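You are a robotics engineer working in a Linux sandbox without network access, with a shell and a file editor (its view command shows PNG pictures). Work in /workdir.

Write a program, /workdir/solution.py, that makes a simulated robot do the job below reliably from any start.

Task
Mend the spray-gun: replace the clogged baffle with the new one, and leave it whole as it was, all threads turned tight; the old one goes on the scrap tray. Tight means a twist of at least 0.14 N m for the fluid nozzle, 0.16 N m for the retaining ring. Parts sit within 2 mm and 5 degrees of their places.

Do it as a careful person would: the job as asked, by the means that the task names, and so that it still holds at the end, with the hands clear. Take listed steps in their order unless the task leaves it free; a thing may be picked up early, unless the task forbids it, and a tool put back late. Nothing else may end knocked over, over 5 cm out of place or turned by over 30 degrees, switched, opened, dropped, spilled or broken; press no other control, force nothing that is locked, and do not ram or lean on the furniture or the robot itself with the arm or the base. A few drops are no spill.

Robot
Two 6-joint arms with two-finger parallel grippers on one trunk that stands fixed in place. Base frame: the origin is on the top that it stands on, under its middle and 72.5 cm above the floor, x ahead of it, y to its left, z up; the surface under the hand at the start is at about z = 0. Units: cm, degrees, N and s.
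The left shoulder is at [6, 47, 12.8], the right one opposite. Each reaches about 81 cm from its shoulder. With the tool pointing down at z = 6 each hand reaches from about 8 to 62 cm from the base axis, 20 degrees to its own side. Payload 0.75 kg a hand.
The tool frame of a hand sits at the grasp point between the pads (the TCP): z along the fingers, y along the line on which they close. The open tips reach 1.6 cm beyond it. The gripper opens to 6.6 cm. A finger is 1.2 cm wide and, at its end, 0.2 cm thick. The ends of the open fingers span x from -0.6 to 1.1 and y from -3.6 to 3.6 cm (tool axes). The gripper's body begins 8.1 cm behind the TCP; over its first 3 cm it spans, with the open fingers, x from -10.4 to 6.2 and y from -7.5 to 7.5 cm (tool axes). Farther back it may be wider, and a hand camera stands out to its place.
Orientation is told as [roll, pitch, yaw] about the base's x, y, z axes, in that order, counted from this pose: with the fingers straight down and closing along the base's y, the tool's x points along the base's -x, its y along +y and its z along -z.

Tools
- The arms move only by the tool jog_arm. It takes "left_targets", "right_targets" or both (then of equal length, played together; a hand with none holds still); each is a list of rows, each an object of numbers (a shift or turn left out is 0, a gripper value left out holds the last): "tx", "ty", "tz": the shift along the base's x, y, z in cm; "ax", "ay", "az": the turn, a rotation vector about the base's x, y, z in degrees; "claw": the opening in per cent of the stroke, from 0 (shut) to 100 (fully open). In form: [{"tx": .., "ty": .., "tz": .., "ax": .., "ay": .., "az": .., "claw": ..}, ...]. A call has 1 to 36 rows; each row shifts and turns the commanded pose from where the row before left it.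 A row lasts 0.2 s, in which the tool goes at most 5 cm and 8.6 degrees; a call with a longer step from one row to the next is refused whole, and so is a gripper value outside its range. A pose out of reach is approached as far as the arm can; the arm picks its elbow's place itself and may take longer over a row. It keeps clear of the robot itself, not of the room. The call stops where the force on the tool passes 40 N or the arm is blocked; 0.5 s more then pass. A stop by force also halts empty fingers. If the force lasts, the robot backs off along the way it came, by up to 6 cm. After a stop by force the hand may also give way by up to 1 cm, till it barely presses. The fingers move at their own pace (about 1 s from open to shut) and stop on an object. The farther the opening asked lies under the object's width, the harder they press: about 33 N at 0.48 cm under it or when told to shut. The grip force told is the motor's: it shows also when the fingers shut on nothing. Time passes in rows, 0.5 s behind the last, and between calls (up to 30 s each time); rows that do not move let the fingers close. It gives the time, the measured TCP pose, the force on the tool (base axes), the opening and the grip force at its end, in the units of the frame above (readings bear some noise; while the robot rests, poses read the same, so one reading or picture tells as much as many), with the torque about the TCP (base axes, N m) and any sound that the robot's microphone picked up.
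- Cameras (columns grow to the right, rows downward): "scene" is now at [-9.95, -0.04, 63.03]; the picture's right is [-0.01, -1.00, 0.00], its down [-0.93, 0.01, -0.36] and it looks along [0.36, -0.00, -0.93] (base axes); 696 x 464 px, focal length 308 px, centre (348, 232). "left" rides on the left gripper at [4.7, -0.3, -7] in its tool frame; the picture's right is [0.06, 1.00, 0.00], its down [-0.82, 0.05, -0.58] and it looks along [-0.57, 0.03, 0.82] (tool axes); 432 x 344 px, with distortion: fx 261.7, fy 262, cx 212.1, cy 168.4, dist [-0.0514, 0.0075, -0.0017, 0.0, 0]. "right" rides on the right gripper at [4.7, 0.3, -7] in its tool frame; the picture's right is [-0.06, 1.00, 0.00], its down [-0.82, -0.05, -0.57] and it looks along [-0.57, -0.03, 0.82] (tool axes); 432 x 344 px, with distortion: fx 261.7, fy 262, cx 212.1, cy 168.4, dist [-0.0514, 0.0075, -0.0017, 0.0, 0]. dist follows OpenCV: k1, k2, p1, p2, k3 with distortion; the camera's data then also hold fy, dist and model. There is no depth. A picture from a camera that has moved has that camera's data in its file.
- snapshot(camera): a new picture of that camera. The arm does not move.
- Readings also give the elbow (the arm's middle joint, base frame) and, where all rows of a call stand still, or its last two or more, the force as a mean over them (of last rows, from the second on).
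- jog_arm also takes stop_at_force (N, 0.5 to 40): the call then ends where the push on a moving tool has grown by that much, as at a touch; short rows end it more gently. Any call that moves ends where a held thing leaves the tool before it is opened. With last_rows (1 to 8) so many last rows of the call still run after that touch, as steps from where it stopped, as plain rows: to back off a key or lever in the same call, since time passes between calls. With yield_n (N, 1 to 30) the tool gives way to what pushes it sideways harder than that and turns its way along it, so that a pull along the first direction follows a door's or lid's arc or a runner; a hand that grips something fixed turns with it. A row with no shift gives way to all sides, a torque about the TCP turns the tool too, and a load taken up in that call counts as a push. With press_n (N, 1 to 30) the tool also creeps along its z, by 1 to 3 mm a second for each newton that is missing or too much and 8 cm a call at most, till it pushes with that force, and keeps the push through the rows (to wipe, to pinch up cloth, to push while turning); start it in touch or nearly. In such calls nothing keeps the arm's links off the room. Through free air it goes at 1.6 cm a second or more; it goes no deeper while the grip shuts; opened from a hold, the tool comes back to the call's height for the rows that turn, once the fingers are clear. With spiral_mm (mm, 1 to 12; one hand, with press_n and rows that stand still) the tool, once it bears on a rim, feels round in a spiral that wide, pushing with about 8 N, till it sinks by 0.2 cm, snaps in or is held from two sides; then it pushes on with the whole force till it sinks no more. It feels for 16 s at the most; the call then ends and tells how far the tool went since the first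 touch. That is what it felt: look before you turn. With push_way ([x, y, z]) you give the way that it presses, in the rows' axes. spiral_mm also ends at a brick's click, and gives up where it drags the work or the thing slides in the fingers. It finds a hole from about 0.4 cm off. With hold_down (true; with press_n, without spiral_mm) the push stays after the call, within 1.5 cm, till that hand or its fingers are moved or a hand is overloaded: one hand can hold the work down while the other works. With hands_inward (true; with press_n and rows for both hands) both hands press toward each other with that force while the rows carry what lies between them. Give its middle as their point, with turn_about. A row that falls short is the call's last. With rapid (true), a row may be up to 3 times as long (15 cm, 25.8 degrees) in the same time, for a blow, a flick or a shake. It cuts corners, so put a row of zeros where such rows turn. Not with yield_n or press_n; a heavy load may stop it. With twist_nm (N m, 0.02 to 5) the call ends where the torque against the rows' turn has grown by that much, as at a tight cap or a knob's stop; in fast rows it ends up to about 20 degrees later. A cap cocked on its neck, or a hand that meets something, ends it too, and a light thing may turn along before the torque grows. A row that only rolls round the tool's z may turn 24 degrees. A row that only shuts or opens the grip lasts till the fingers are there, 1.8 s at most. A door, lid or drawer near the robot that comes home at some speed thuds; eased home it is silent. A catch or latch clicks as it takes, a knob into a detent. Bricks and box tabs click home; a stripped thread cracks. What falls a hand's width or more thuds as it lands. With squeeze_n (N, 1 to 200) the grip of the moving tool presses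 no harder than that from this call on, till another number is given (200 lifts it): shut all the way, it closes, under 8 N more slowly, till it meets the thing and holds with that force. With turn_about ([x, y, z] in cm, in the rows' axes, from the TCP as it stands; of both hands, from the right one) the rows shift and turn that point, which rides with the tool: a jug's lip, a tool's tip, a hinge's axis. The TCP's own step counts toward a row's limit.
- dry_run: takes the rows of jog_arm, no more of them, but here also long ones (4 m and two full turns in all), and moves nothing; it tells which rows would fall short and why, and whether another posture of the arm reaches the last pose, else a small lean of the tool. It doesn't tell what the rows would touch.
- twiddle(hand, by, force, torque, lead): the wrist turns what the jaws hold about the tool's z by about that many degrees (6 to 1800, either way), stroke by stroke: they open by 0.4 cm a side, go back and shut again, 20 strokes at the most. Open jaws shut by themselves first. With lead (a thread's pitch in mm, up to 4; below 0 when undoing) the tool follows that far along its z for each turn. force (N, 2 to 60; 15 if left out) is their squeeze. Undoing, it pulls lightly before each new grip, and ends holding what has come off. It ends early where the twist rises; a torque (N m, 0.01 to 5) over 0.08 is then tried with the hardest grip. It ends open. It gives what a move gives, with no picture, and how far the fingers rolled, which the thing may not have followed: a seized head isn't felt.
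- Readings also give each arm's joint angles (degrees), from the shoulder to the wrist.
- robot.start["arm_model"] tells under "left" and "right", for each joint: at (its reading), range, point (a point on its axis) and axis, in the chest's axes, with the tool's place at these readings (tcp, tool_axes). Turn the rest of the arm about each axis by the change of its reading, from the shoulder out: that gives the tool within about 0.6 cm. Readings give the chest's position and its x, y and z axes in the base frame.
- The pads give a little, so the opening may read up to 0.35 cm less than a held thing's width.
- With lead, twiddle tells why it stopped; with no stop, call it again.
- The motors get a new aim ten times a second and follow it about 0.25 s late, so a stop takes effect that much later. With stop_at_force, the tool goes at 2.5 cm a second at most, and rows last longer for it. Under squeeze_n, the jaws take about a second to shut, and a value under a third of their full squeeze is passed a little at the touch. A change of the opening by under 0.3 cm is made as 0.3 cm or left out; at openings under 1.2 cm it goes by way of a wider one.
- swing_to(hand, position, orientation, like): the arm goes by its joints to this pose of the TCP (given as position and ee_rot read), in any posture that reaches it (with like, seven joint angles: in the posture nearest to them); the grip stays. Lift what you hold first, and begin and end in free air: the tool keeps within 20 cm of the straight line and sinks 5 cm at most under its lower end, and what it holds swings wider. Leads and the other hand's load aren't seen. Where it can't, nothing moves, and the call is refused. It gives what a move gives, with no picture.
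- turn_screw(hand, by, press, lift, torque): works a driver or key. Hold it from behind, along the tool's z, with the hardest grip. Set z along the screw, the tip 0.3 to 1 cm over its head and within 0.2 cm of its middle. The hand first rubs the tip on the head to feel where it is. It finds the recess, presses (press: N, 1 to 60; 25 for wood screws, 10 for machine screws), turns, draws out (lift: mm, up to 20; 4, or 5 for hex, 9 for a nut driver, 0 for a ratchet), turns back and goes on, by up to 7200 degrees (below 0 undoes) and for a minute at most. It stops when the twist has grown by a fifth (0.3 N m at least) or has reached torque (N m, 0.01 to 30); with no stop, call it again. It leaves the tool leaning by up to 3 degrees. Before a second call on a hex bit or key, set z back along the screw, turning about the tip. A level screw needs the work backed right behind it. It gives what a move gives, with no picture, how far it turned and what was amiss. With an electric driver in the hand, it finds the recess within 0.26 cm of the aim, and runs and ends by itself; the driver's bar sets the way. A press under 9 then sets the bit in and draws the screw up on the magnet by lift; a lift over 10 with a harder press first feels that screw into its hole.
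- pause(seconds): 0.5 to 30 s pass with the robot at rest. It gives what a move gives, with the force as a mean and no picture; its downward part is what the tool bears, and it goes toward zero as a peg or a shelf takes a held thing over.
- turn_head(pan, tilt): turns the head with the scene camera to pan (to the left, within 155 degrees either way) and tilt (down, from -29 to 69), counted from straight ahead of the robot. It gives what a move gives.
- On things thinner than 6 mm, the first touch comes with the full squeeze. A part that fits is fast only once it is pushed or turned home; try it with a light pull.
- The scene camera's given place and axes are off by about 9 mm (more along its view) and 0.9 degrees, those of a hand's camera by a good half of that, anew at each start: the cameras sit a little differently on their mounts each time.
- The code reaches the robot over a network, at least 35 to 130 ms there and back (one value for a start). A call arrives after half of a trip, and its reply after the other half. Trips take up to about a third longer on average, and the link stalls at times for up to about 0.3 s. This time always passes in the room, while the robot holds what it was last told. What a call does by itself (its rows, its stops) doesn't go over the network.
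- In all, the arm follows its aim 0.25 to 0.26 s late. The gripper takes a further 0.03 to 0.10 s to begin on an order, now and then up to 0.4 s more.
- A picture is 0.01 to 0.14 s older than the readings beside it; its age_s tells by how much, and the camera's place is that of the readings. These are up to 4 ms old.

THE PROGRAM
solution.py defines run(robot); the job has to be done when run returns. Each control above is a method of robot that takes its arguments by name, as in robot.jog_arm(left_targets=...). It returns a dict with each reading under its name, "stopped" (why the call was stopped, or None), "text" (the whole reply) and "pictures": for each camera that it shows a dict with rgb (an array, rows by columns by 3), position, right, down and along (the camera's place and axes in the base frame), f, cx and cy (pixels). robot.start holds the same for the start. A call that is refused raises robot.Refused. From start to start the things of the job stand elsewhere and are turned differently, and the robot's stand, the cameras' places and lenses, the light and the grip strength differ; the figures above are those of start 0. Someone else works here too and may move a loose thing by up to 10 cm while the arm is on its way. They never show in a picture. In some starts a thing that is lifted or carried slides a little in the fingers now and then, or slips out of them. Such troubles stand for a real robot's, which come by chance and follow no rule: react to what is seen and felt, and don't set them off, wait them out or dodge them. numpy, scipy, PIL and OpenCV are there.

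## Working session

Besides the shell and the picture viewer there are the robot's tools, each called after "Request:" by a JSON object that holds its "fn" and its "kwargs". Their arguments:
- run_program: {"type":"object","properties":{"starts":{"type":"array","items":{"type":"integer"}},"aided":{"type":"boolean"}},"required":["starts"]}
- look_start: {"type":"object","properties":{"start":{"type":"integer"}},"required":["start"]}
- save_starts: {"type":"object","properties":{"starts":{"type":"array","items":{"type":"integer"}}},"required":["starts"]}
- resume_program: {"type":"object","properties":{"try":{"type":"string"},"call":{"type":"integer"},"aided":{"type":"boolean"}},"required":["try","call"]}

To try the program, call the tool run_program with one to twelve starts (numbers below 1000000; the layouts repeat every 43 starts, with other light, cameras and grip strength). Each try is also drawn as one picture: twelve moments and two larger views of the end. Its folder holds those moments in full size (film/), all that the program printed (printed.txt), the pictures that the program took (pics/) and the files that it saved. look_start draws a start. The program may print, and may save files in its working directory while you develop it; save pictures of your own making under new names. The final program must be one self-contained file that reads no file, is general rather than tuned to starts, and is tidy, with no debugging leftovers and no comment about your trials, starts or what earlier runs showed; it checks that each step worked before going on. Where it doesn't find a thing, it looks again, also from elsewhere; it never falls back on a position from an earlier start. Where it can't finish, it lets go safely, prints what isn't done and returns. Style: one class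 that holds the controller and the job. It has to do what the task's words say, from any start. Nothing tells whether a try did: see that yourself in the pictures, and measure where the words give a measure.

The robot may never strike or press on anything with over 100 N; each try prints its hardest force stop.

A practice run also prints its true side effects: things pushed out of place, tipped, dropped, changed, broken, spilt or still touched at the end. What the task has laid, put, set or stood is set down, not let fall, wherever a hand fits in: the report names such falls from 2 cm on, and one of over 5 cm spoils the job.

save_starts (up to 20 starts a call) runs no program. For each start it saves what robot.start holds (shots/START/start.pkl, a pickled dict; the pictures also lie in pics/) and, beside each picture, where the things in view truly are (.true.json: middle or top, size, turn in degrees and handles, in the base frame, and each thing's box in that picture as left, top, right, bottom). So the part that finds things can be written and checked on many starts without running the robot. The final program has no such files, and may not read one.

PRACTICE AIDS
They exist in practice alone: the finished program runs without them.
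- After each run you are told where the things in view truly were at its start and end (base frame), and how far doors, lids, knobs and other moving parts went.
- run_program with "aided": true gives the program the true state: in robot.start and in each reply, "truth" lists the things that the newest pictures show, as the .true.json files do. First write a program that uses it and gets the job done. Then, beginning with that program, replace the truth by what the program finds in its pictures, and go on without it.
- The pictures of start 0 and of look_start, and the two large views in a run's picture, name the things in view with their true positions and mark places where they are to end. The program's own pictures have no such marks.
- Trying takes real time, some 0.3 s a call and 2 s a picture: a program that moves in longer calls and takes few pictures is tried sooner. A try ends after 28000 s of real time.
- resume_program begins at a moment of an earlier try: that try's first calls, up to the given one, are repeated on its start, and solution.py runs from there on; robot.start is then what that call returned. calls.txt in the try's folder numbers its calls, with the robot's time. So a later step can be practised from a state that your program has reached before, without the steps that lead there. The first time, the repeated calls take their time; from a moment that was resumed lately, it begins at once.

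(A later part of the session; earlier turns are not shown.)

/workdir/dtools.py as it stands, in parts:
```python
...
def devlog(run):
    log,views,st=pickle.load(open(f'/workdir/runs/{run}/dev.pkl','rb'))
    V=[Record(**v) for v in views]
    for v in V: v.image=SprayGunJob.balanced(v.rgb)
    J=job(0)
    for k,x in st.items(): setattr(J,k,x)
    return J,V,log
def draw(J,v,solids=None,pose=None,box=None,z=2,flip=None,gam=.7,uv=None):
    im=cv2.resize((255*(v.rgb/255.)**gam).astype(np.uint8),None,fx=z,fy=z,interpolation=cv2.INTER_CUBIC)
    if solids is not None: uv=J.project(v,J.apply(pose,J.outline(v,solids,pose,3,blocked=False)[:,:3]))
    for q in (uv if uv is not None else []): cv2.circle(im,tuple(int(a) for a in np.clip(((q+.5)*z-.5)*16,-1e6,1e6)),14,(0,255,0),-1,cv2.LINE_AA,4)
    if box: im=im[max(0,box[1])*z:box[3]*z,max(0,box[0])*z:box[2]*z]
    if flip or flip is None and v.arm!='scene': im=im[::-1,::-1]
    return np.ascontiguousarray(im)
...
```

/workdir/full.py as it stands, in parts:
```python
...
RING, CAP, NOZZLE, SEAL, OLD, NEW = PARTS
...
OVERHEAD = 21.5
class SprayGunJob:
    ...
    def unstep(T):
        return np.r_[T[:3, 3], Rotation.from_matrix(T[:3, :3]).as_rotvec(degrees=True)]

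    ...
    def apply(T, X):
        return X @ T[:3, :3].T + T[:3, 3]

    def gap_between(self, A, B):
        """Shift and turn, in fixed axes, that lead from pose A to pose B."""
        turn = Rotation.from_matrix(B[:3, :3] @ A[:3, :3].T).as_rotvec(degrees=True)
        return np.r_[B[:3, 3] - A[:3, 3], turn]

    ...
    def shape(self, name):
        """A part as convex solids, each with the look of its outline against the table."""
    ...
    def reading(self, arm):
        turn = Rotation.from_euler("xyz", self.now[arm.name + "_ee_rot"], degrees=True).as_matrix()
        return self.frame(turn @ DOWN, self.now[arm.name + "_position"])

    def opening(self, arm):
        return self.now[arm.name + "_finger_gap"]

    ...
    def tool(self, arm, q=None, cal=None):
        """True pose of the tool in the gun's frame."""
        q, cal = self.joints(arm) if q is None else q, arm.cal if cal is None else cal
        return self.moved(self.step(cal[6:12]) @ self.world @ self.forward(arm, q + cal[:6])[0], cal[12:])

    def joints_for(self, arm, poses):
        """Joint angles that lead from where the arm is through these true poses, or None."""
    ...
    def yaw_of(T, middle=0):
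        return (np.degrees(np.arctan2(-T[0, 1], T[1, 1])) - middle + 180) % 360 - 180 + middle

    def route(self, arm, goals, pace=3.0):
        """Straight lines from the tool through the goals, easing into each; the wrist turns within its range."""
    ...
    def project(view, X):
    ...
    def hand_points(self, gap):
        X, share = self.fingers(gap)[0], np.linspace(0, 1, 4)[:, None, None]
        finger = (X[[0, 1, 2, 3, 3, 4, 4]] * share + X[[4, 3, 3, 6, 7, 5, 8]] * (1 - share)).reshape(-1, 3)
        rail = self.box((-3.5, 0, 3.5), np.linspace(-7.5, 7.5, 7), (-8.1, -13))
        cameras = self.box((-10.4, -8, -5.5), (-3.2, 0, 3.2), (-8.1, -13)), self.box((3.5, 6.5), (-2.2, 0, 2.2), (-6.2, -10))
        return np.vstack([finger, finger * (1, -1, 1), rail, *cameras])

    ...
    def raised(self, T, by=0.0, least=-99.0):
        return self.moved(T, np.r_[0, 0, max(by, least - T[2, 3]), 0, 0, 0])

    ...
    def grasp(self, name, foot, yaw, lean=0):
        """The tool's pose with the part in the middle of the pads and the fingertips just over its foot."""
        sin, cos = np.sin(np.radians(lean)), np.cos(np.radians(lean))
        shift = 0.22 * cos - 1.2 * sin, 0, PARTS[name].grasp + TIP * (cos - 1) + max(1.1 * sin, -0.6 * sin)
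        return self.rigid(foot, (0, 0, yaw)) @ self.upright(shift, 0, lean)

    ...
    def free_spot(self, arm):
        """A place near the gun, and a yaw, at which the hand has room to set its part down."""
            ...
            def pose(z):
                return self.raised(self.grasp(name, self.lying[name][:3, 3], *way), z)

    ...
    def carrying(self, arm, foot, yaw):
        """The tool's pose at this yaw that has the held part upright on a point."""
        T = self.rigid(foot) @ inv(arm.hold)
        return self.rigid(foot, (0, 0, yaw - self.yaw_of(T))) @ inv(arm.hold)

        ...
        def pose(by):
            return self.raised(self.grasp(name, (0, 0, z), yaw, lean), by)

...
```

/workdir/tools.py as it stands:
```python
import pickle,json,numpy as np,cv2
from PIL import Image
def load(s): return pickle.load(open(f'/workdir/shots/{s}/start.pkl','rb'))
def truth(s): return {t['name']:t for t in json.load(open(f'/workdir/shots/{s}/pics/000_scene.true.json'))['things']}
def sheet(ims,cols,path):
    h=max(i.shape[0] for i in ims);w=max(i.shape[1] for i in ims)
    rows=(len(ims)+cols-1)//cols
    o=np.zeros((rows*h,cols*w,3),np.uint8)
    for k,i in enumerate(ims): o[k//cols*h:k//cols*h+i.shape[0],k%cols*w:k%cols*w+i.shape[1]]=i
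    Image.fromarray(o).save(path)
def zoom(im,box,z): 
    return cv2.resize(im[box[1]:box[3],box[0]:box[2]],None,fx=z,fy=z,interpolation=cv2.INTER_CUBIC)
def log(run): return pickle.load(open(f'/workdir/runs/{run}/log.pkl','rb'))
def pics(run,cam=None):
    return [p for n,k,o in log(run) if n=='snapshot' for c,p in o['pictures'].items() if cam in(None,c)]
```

View /workdir/tmp/a.png

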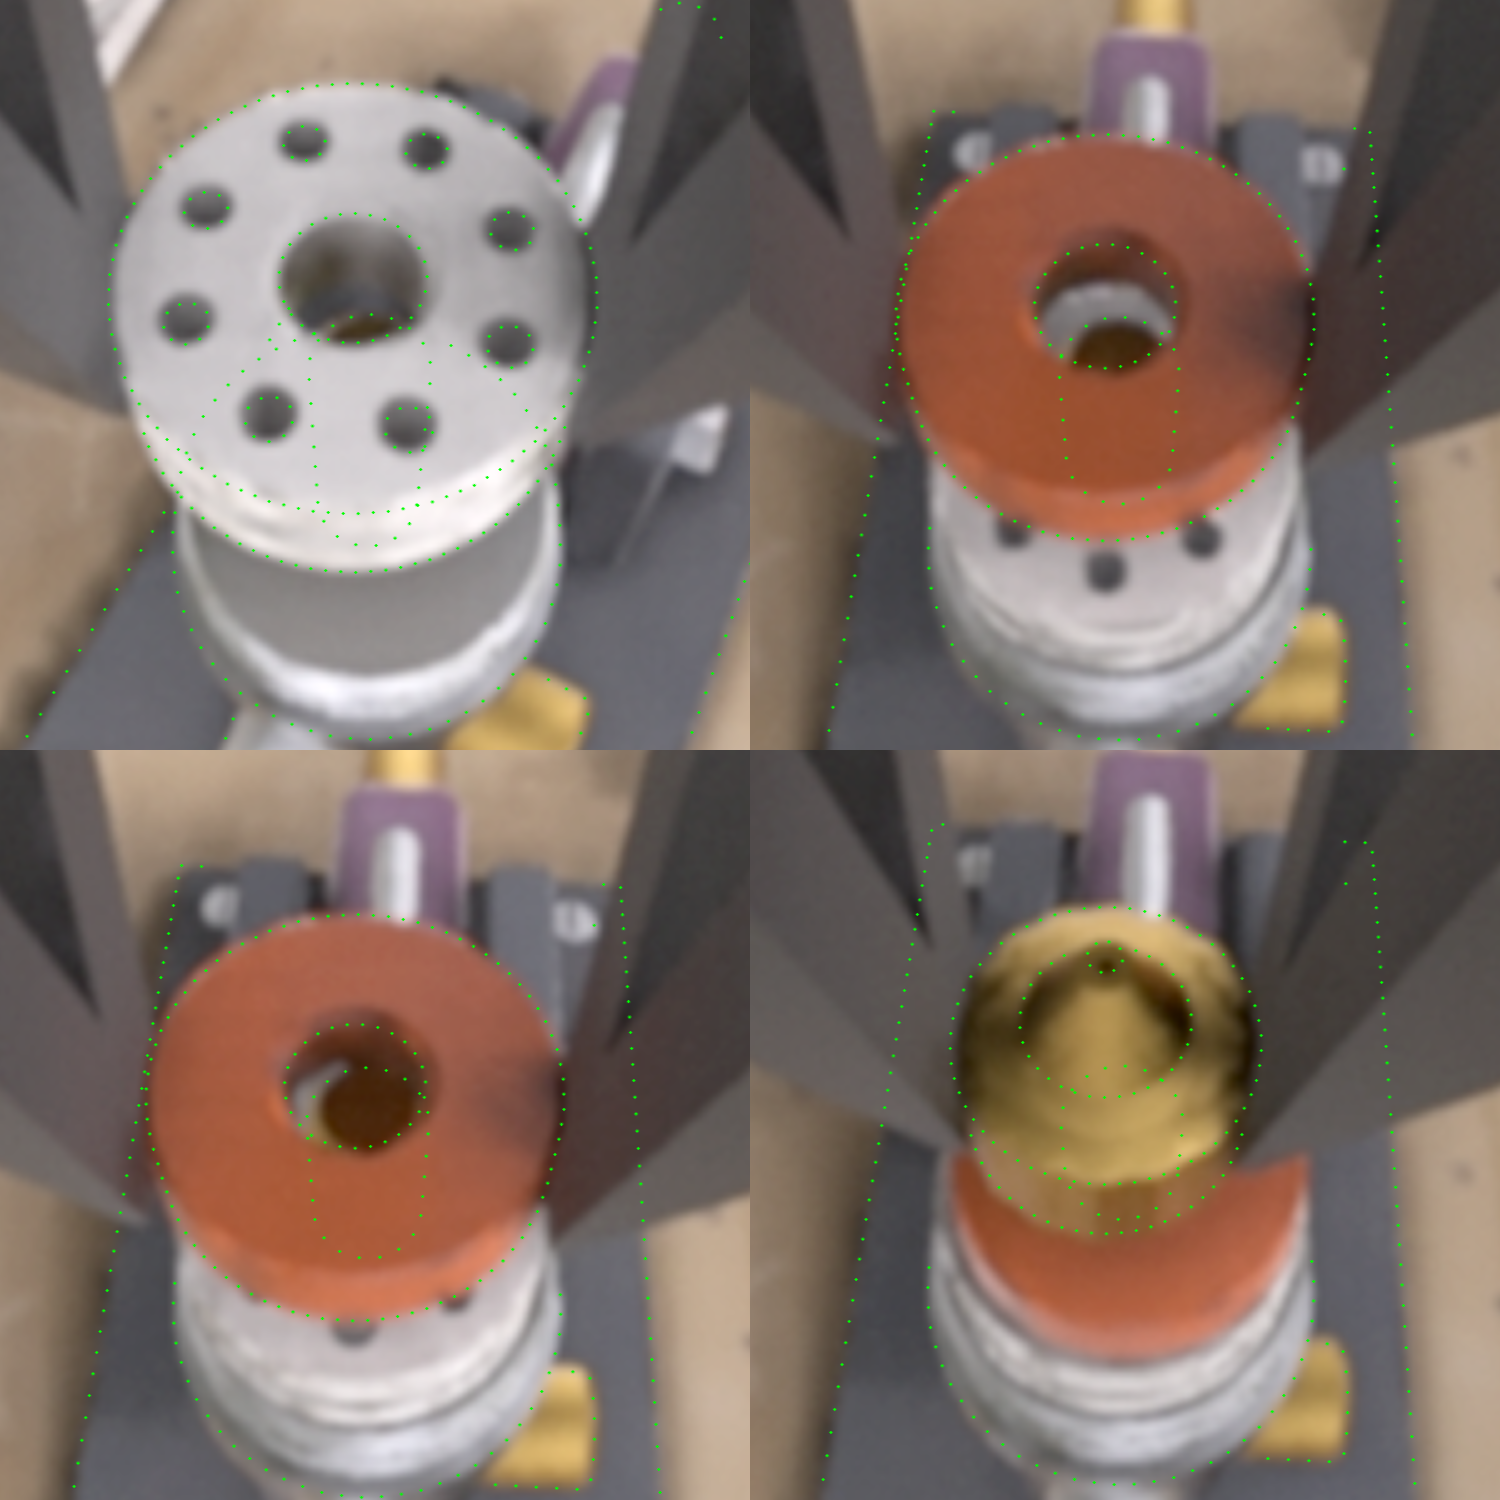

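```bash
cd /workdir; python3 - <<'E'
from dtools import *
for run in ('014_start6','013_start12'):
    J,V,log=devlog(run)
    for i,v in enumerate(V):
        if v.arm!='left' : continue
        k=v.n-1
        while 'left_position' not in log[k][2]: k-=1
        J.now=log[k][2]; A=J.left
        R=J.reading(A); C=v.given@inv(A.given_mount)
        if i%2==0: print(i,log[k][0],[a for a in log[k][1] if a!='left_targets'],R[:3,3],'yaw %.0f'%J.yaw_of(R),'base',J.gap_between(R,C),'tool',J.unstep(inv(R)@C))
E
```

```text
2 turn_head ['pan', 'tilt'] [24.89 44.03 32.57] yaw 0 base [-0.03  0.01  0.03  0.07  0.06  0.03] tool [ 0.03  0.01 -0.03 -0.07  0.06 -0.03]
4 jog_arm [] [25.64 13.36 26.02] yaw -90 base [ 0.13 -0.01  0.01  0.09  0.17 -0.01] tool [-0.01  0.13 -0.01  0.17  0.09  0.02]
6 jog_arm [] [23.09  4.49 22.73] yaw 0 base [-0.01 -0.02  0.03  0.05  0.06  0.01] tool [ 0.01 -0.02 -0.03 -0.05  0.06 -0.02]
8 jog_arm [] [27.29  5.85 20.25] yaw -89 base [0.18 0.05 0.01 0.1  0.11 0.08] tool [ 0.05  0.18 -0.02  0.11  0.09 -0.09]
10 jog_arm [] [27.06  3.9  15.83] yaw -99 base [0.18 0.03 0.   0.09 0.1  0.02] tool [ 0.06  0.17 -0.01  0.11  0.07 -0.03]
14 jog_arm [] [13.14 11.68  4.11] yaw -88 base [0.11 0.04 0.01 0.03 0.09 0.05] tool [ 0.04  0.11 -0.01  0.09  0.03 -0.05]
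16 jog_arm [] [27.17  3.96 19.61] yaw -89 base [0.14 0.01 0.02 0.02 0.15 0.05] tool [ 0.01  0.14 -0.03  0.15  0.02 -0.05]
18 jog_arm [] [26.85  3.95 21.36] yaw -89 base [0.14 0.03 0.04 0.06 0.14 0.02] tool [ 0.03  0.14 -0.04  0.14  0.06 -0.02]
20 jog_arm [] [15.28 19.31  9.02] yaw -88 base [0.16 0.04 0.02 0.09 0.12 0.05] tool [ 0.03  0.16 -0.02  0.11  0.09 -0.06]
22 jog_arm [] [15.42 20.11  9.54] yaw -88 base [ 0.11 -0.02  0.    0.09  0.15  0.04] tool [-0.02  0.11 -0.01  0.15  0.09 -0.05]
24 jog_arm [] [27.29  4.04 17.81] yaw -99 base [ 0.17  0.03 -0.01  0.04  0.19  0.07] tool [ 0.06  0.16  0.    0.19  0.   -0.07]
28 jog_arm [] [13.07  2.97  4.05] yaw -88 base [ 0.13  0.03 -0.01  0.11  0.1   0.09] tool [ 0.03  0.13  0.    0.1   0.11 -0.1 ]
30 jog_arm [] [27.09  4.13 20.09] yaw -89 base [ 0.15  0.03 -0.    0.04  0.14  0.02] tool [ 0.02  0.15 -0.    0.14  0.05 -0.02]
32 jog_arm [] [26.86  4.16 21.63] yaw -89 base [ 0.14 -0.    0.01  0.08  0.15  0.01] tool [-0.    0.14 -0.02  0.15  0.08 -0.02]
34 jog_arm [] [35.76 26.95  8.41] yaw -88 base [ 0.15  0.05 -0.01  0.06  0.07 -0.01] tool [0.04 0.15 0.   0.07 0.06 0.  ]
36 jog_arm [] [35.73 27.13  8.81] yaw -88 base [0.13 0.02 0.04 0.02 0.15 0.05] tool [ 0.01  0.13 -0.04  0.14  0.02 -0.05]
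50 jog_arm [] [26.82 19.72  4.07] yaw -133 base [ 0.2  -0.05  0.01  0.08  0.14  0.08] tool [ 0.1   0.18 -0.01  0.16 -0.03 -0.08]
52 jog_arm [] [26.28 19.7   6.68] yaw -132 base [ 0.16 -0.01  0.01  0.07  0.11 -0.  ] tool [ 0.1   0.13 -0.01  0.13 -0.02 -0.  ]
54 jog_arm [] [27.16  4.06 17.98] yaw -65 base [ 0.1   0.05 -0.01 -0.08 -0.01  0.01] tool [ 0.    0.11  0.01  0.02 -0.07 -0.01]
56 jog_arm [] [27.04  4.16 21.63] yaw -66 base [0.12 0.03 0.03 0.04 0.07 0.06] tool [-0.02  0.12 -0.04  0.05  0.07 -0.07]
58 jog_arm [] [36.24 26.96 10.2 ] yaw -88 base [ 0.14  0.03 -0.02  0.04  0.16  0.01] tool [ 0.03  0.14  0.02  0.15  0.05 -0.02]
60 jog_arm ['stop_at_force'] [36.08 26.79  1.86] yaw -88 base [ 0.12  0.05 -0.02  0.05  0.15  0.05] tool [ 0.05  0.12  0.01  0.14  0.06 -0.06]
62 jog_arm [] [27.09  4.14 21.18] yaw -89 base [0.14 0.   0.06 0.03 0.15 0.05] tool [ 0.    0.14 -0.06  0.15  0.03 -0.05]
64 jog_arm ['stop_at_force'] [26.95  4.45 16.99] yaw -89 base [0.17 0.03 0.   0.09 0.09 0.03] tool [ 0.03  0.17 -0.01  0.09  0.09 -0.04]
66 jog_arm [] [26.96  4.27 21.39] yaw -90 base [ 0.16  0.05  0.02  0.08  0.11 -0.  ] tool [ 0.05  0.16 -0.03  0.11  0.08 -0.  ]
68 jog_arm [] [13.33  2.59 10.04] yaw -89 base [ 0.15  0.05 -0.02  0.08  0.11  0.03] tool [ 0.04  0.15  0.01  0.11  0.08 -0.04]
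70 jog_arm ['stop_at_force'] [13.18  2.5   1.96] yaw -88 base [ 0.12 -0.01 -0.    0.03  0.11  0.1 ] tool [-0.01  0.12 -0.    0.11  0.03 -0.1 ]
72 jog_arm [] [27.13  4.1  21.41] yaw -90 base [ 0.15 -0.    0.04  0.04  0.09  0.03] tool [-0.    0.14 -0.05  0.09  0.04 -0.03]
74 jog_arm ['stop_at_force'] [27.04  4.09 17.04] yaw -89 base [ 0.11 -0.01  0.02  0.05  0.14  0.08] tool [-0.01  0.11 -0.02  0.13  0.05 -0.09]
2 turn_head ['pan', 'tilt'] [24.94 43.96 32.51] yaw 0 base [-0.05  0.02 -0.01  0.01  0.05 -0.01] tool [ 0.05  0.02  0.01 -0.01  0.05  0.01]
4 jog_arm [] [27.24 17.62 26.  ] yaw -90 base [-0.13 -0.03 -0.01  0.13 -0.02 -0.02] tool [-0.03 -0.13  0.01 -0.02  0.13  0.01]
6 jog_arm [] [22.16  8.8  22.43] yaw -0 base [ 0.01 -0.03 -0.    0.06 -0.07 -0.01] tool [-0.01 -0.03  0.   -0.06 -0.07  0.01]
8 jog_arm [] [26.55 10.18 20.46] yaw -90 base [-0.15 -0.04  0.01  0.25 -0.02 -0.07] tool [-0.04 -0.15 -0.01 -0.01  0.25  0.07]
10 jog_arm [] [26.55  8.31 15.67] yaw -100 base [-0.15 -0.06 -0.02  0.19 -0.06 -0.04] tool [-0.08 -0.14  0.03 -0.03  0.2   0.04]
14 jog_arm [] [38.41 15.88  4.2 ] yaw -89 base [-0.15 -0.04 -0.02  0.14 -0.07 -0.01] tool [-0.04 -0.15  0.02 -0.07  0.14  0.01]
16 jog_arm [] [26.52  8.35 20.01] yaw -90 base [-0.12 -0.04  0.    0.18 -0.05  0.01] tool [-0.04 -0.12  0.   -0.05  0.18 -0.01]
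18 jog_arm [] [26.28  8.95 21.27] yaw -90 base [-0.13 -0.06  0.02  0.2  -0.01  0.03] tool [-0.06 -0.13 -0.02 -0.02  0.2  -0.03]
20 jog_arm [] [16.25 20.16  8.6 ] yaw -90 base [-0.16 -0.06 -0.03  0.19 -0.08 -0.06] tool [-0.06 -0.16  0.03 -0.08  0.19  0.06]
22 jog_arm [] [16.11 20.58  9.31] yaw -89 base [-0.14 -0.02  0.01  0.13 -0.06  0.01] tool [-0.02 -0.14 -0.01 -0.06  0.13 -0.01]
24 jog_arm [] [26.59  8.36 17.9 ] yaw -100 base [-0.16 -0.03  0.03  0.1  -0.04 -0.  ] tool [-0.06 -0.15 -0.03 -0.02  0.1   0.  ]
28 jog_arm [] [10.54  9.23  4.69] yaw -88 base [-0.15 -0.01  0.01  0.17 -0.01 -0.04] tool [-0.01 -0.15 -0.   -0.01  0.17  0.04]
30 jog_arm [] [26.56  8.39 19.59] yaw -90 base [-0.14 -0.06 -0.01  0.13 -0.07  0.02] tool [-0.06 -0.14  0.01 -0.07  0.13 -0.02]
32 jog_arm [] [26.08  8.89 21.57] yaw -90 base [-0.12 -0.01 -0.01  0.18 -0.04 -0.04] tool [-0.01 -0.12  0.01 -0.03  0.18  0.04]
34 jog_arm [] [40.7  23.66  8.04] yaw -89 base [-0.15 -0.06 -0.04  0.12 -0.04  0.03] tool [-0.05 -0.15  0.04 -0.04  0.12 -0.02]
36 jog_arm [] [40.33 23.9   8.92] yaw -89 base [-0.16 -0.05 -0.02  0.19 -0.09 -0.04] tool [-0.04 -0.16  0.02 -0.09  0.19  0.04]
```

```bash
cd /workdir; cat > t8.py <<'E'
from dtools import *
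def state(run):
    J,V,log=devlog(run); J.lying=dict(V[-1].lying); J.fitted=V[-1].fitted
    J.now=[o for n,k,o in log if 'left_position' in o][-1]; return J,V,log
if __name__=='__main__':
  for s in (0,1,2,5,8,15,19):
    J,V,log=state('014_start%d'%s); arm=J.right if s==5 else J.left
    if s==0: goal=J.raised(J.grasp(CAP,(0,0,13.8),-90),least=20)
    elif s==5: goal=J.carrying(arm,J.tray[:3,3]+(0,0,10),60)
    else: foot,yaw=J.free_spot(arm); goal=J.carrying(arm,foot+(0,0,6),yaw)
    X,here=J.hand_points(max(J.opening(arm),5)),J.tool(arm)
    if arm.held: X=np.vstack([X,J.apply(arm.hold,J.shape(arm.held)[0][0][::4])])
    print(s,here[:3,3],J.yaw_of(here),goal[:3,3],J.yaw_of(goal),'trunk',J.world[:3,3])
    for first,last in ((0,0),(OVERHEAD,OVERHEAD),(27,27)):
        poses=J.route(arm,[J.raised(here,least=first),J.raised(goal,least=last),goal])
        room=J.room(np.array([J.apply(T,X) for T in [here]+poses])); k=room.argmin(); T=([here]+poses)[k]
        print('   ',first,J.joints_for(arm,poses) is not None,room[[0,-1]],room.min(),T[:3,3],J.yaw_of(T))
E
python3 t8.py
```

```text
0 [-14.08   7.72   9.25] -90.1876905304262 [ 0.   -0.22 20.  ] -90.0 trunk [-11.94  -8.2   -0.  ]
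    0 True [3.15 1.4 ] -0.5462405749844095 [-2.54  1.21 18.06] -90.03481227320893
    21.5 True [3.15 1.4 ] 0.08967966756600987 [-6.95  3.7  21.5 ] -90.09421332636072
    27 True [3.15 1.4 ] 0.08967966756600987 [-6.95  3.7  27.  ] -90.09421332636072
1 [ 0.22  0.06 21.18] 80.27645516736686 [-20.01   4.79   8.03] -90.0 trunk [-11.42  -4.42  -0.  ]
    0 True [1.91 3.35] -2.0005602608491393 [-14.64   3.54  11.52] -44.812246982797944
    21.5 True [1.91 3.35] -2.0005602608491393 [-14.64   3.54  21.5 ] -44.812246982797944
    27 True [1.91 3.35] -2.0005602608491393 [-14.64   3.54  27.  ] -44.812246982797944
2 [-0.2   0.23 21.46] 78.7833103251138 [-22.01  -0.14   7.78] -90.0 trunk [-12.06  -9.13  -0.  ]
    0 True [2.66 3.83] -1.8477551272798363 [-17.72  -0.07  10.47] -56.7879196323256
    21.5 True [2.66 3.83] -1.8477551272798363 [-17.72  -0.07  21.5 ] -56.7879196323256
    27 True [2.66 3.83] -1.8477551272798363 [-17.72  -0.07  27.  ] -56.7879196323256
5 [-0.05 -0.21 21.66] 79.98508744189041 [ -2.9  -28.44  12.36] 60.00000000000003 trunk [-11.7   -9.14  -0.  ]
    0 True [2.17 7.2 ] 0.26312148012485626 [-0.37 -3.35 20.62] 77.75727515845142
    21.5 True [2.17 7.2 ] 0.26312148012485626 [-0.37 -3.35 21.64] 77.75727515845142
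    27 True [2.17 7.2 ] 0.26312148012485626 [-0.37 -3.35 27.  ] 77.75727515845142
8 [ 0.04  0.11 21.22] 79.03140137495757 [-19.99   4.74   8.17] -90.0 trunk [-13.02  -9.42  -0.  ]
    0 True [1.94 2.94] -0.4094236250667578 [-3.73  0.98 18.76] 47.24687028882113
    21.5 True [1.94 2.94] 0.6084938432283731 [-16.05   3.83  21.5 ] -56.73916942076427
    27 True [1.94 2.94] 0.6084938432283731 [-16.05   3.83  27.  ] -56.73916942076427
15 [-0.03 -0.15 21.47] -90.59143814855481 [-17.98   7.04   8.41] -135.0 trunk [-18.13  -5.31  -0.  ]
    0 True [2.04 3.24] -0.8017426960639611 [-15.15   5.91  10.47] -128.0077350181404
    21.5 True [2.04 3.24] -1.3250283814595458 [-14.74   5.74  21.5 ] -126.98671403308502
    27 True [2.04 3.24] -1.3250283814595458 [-14.74   5.74  27.  ] -126.98671403308502
19 [-0.21  0.12 21.47] -89.86787388822073 [-20.    -0.21   8.28] -90.0 trunk [-11.6   -8.96  -0.  ]
    0 True [2.16 3.1 ] -1.3924630048004318 [-14.98  -0.13  11.63] -89.96756136304084
    21.5 True [2.16 3.1 ] -1.3813511006360026 [-11.74  -0.07  21.5 ] -89.94625347384208
    27 True [2.16 3.1 ] -1.3813511006360026 [-11.74  -0.07  27.  ] -89.94625347384208
```

```bash
cd /workdir; python3 - <<'E'
from dtools import *
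ims=[]
for run,ids in (('014_start0',(13,15)),('014_start5',(13,37,38,42)),):
    J,V,log=devlog(run)
    for i in ids:
        v=V[i]; b=J.world[:3,3]
        P=np.array([b+(x,0,z) for x in (0,-5,-10) for z in np.arange(0,50,1.)])
        X=J.apply(inv(v.pose),P); uv=J.project(v,X[X[:,2]>1])
        ims.append(draw(J,v,z=1,uv=uv)); print(i,v.arm,v.pose[:3,3]-b)
sheet(ims,3,'tmp/a.png')
E
```

```text
13 left [-2.79 20.47 15.33]
15 left [-2.77 20.5  15.88]
13 left [-1.9  20.86 15.09]
37 right [10.75 -9.98 30.24]
38 right [11.12 -5.74 26.85]
42 right [11.03  3.68 26.  ]
```

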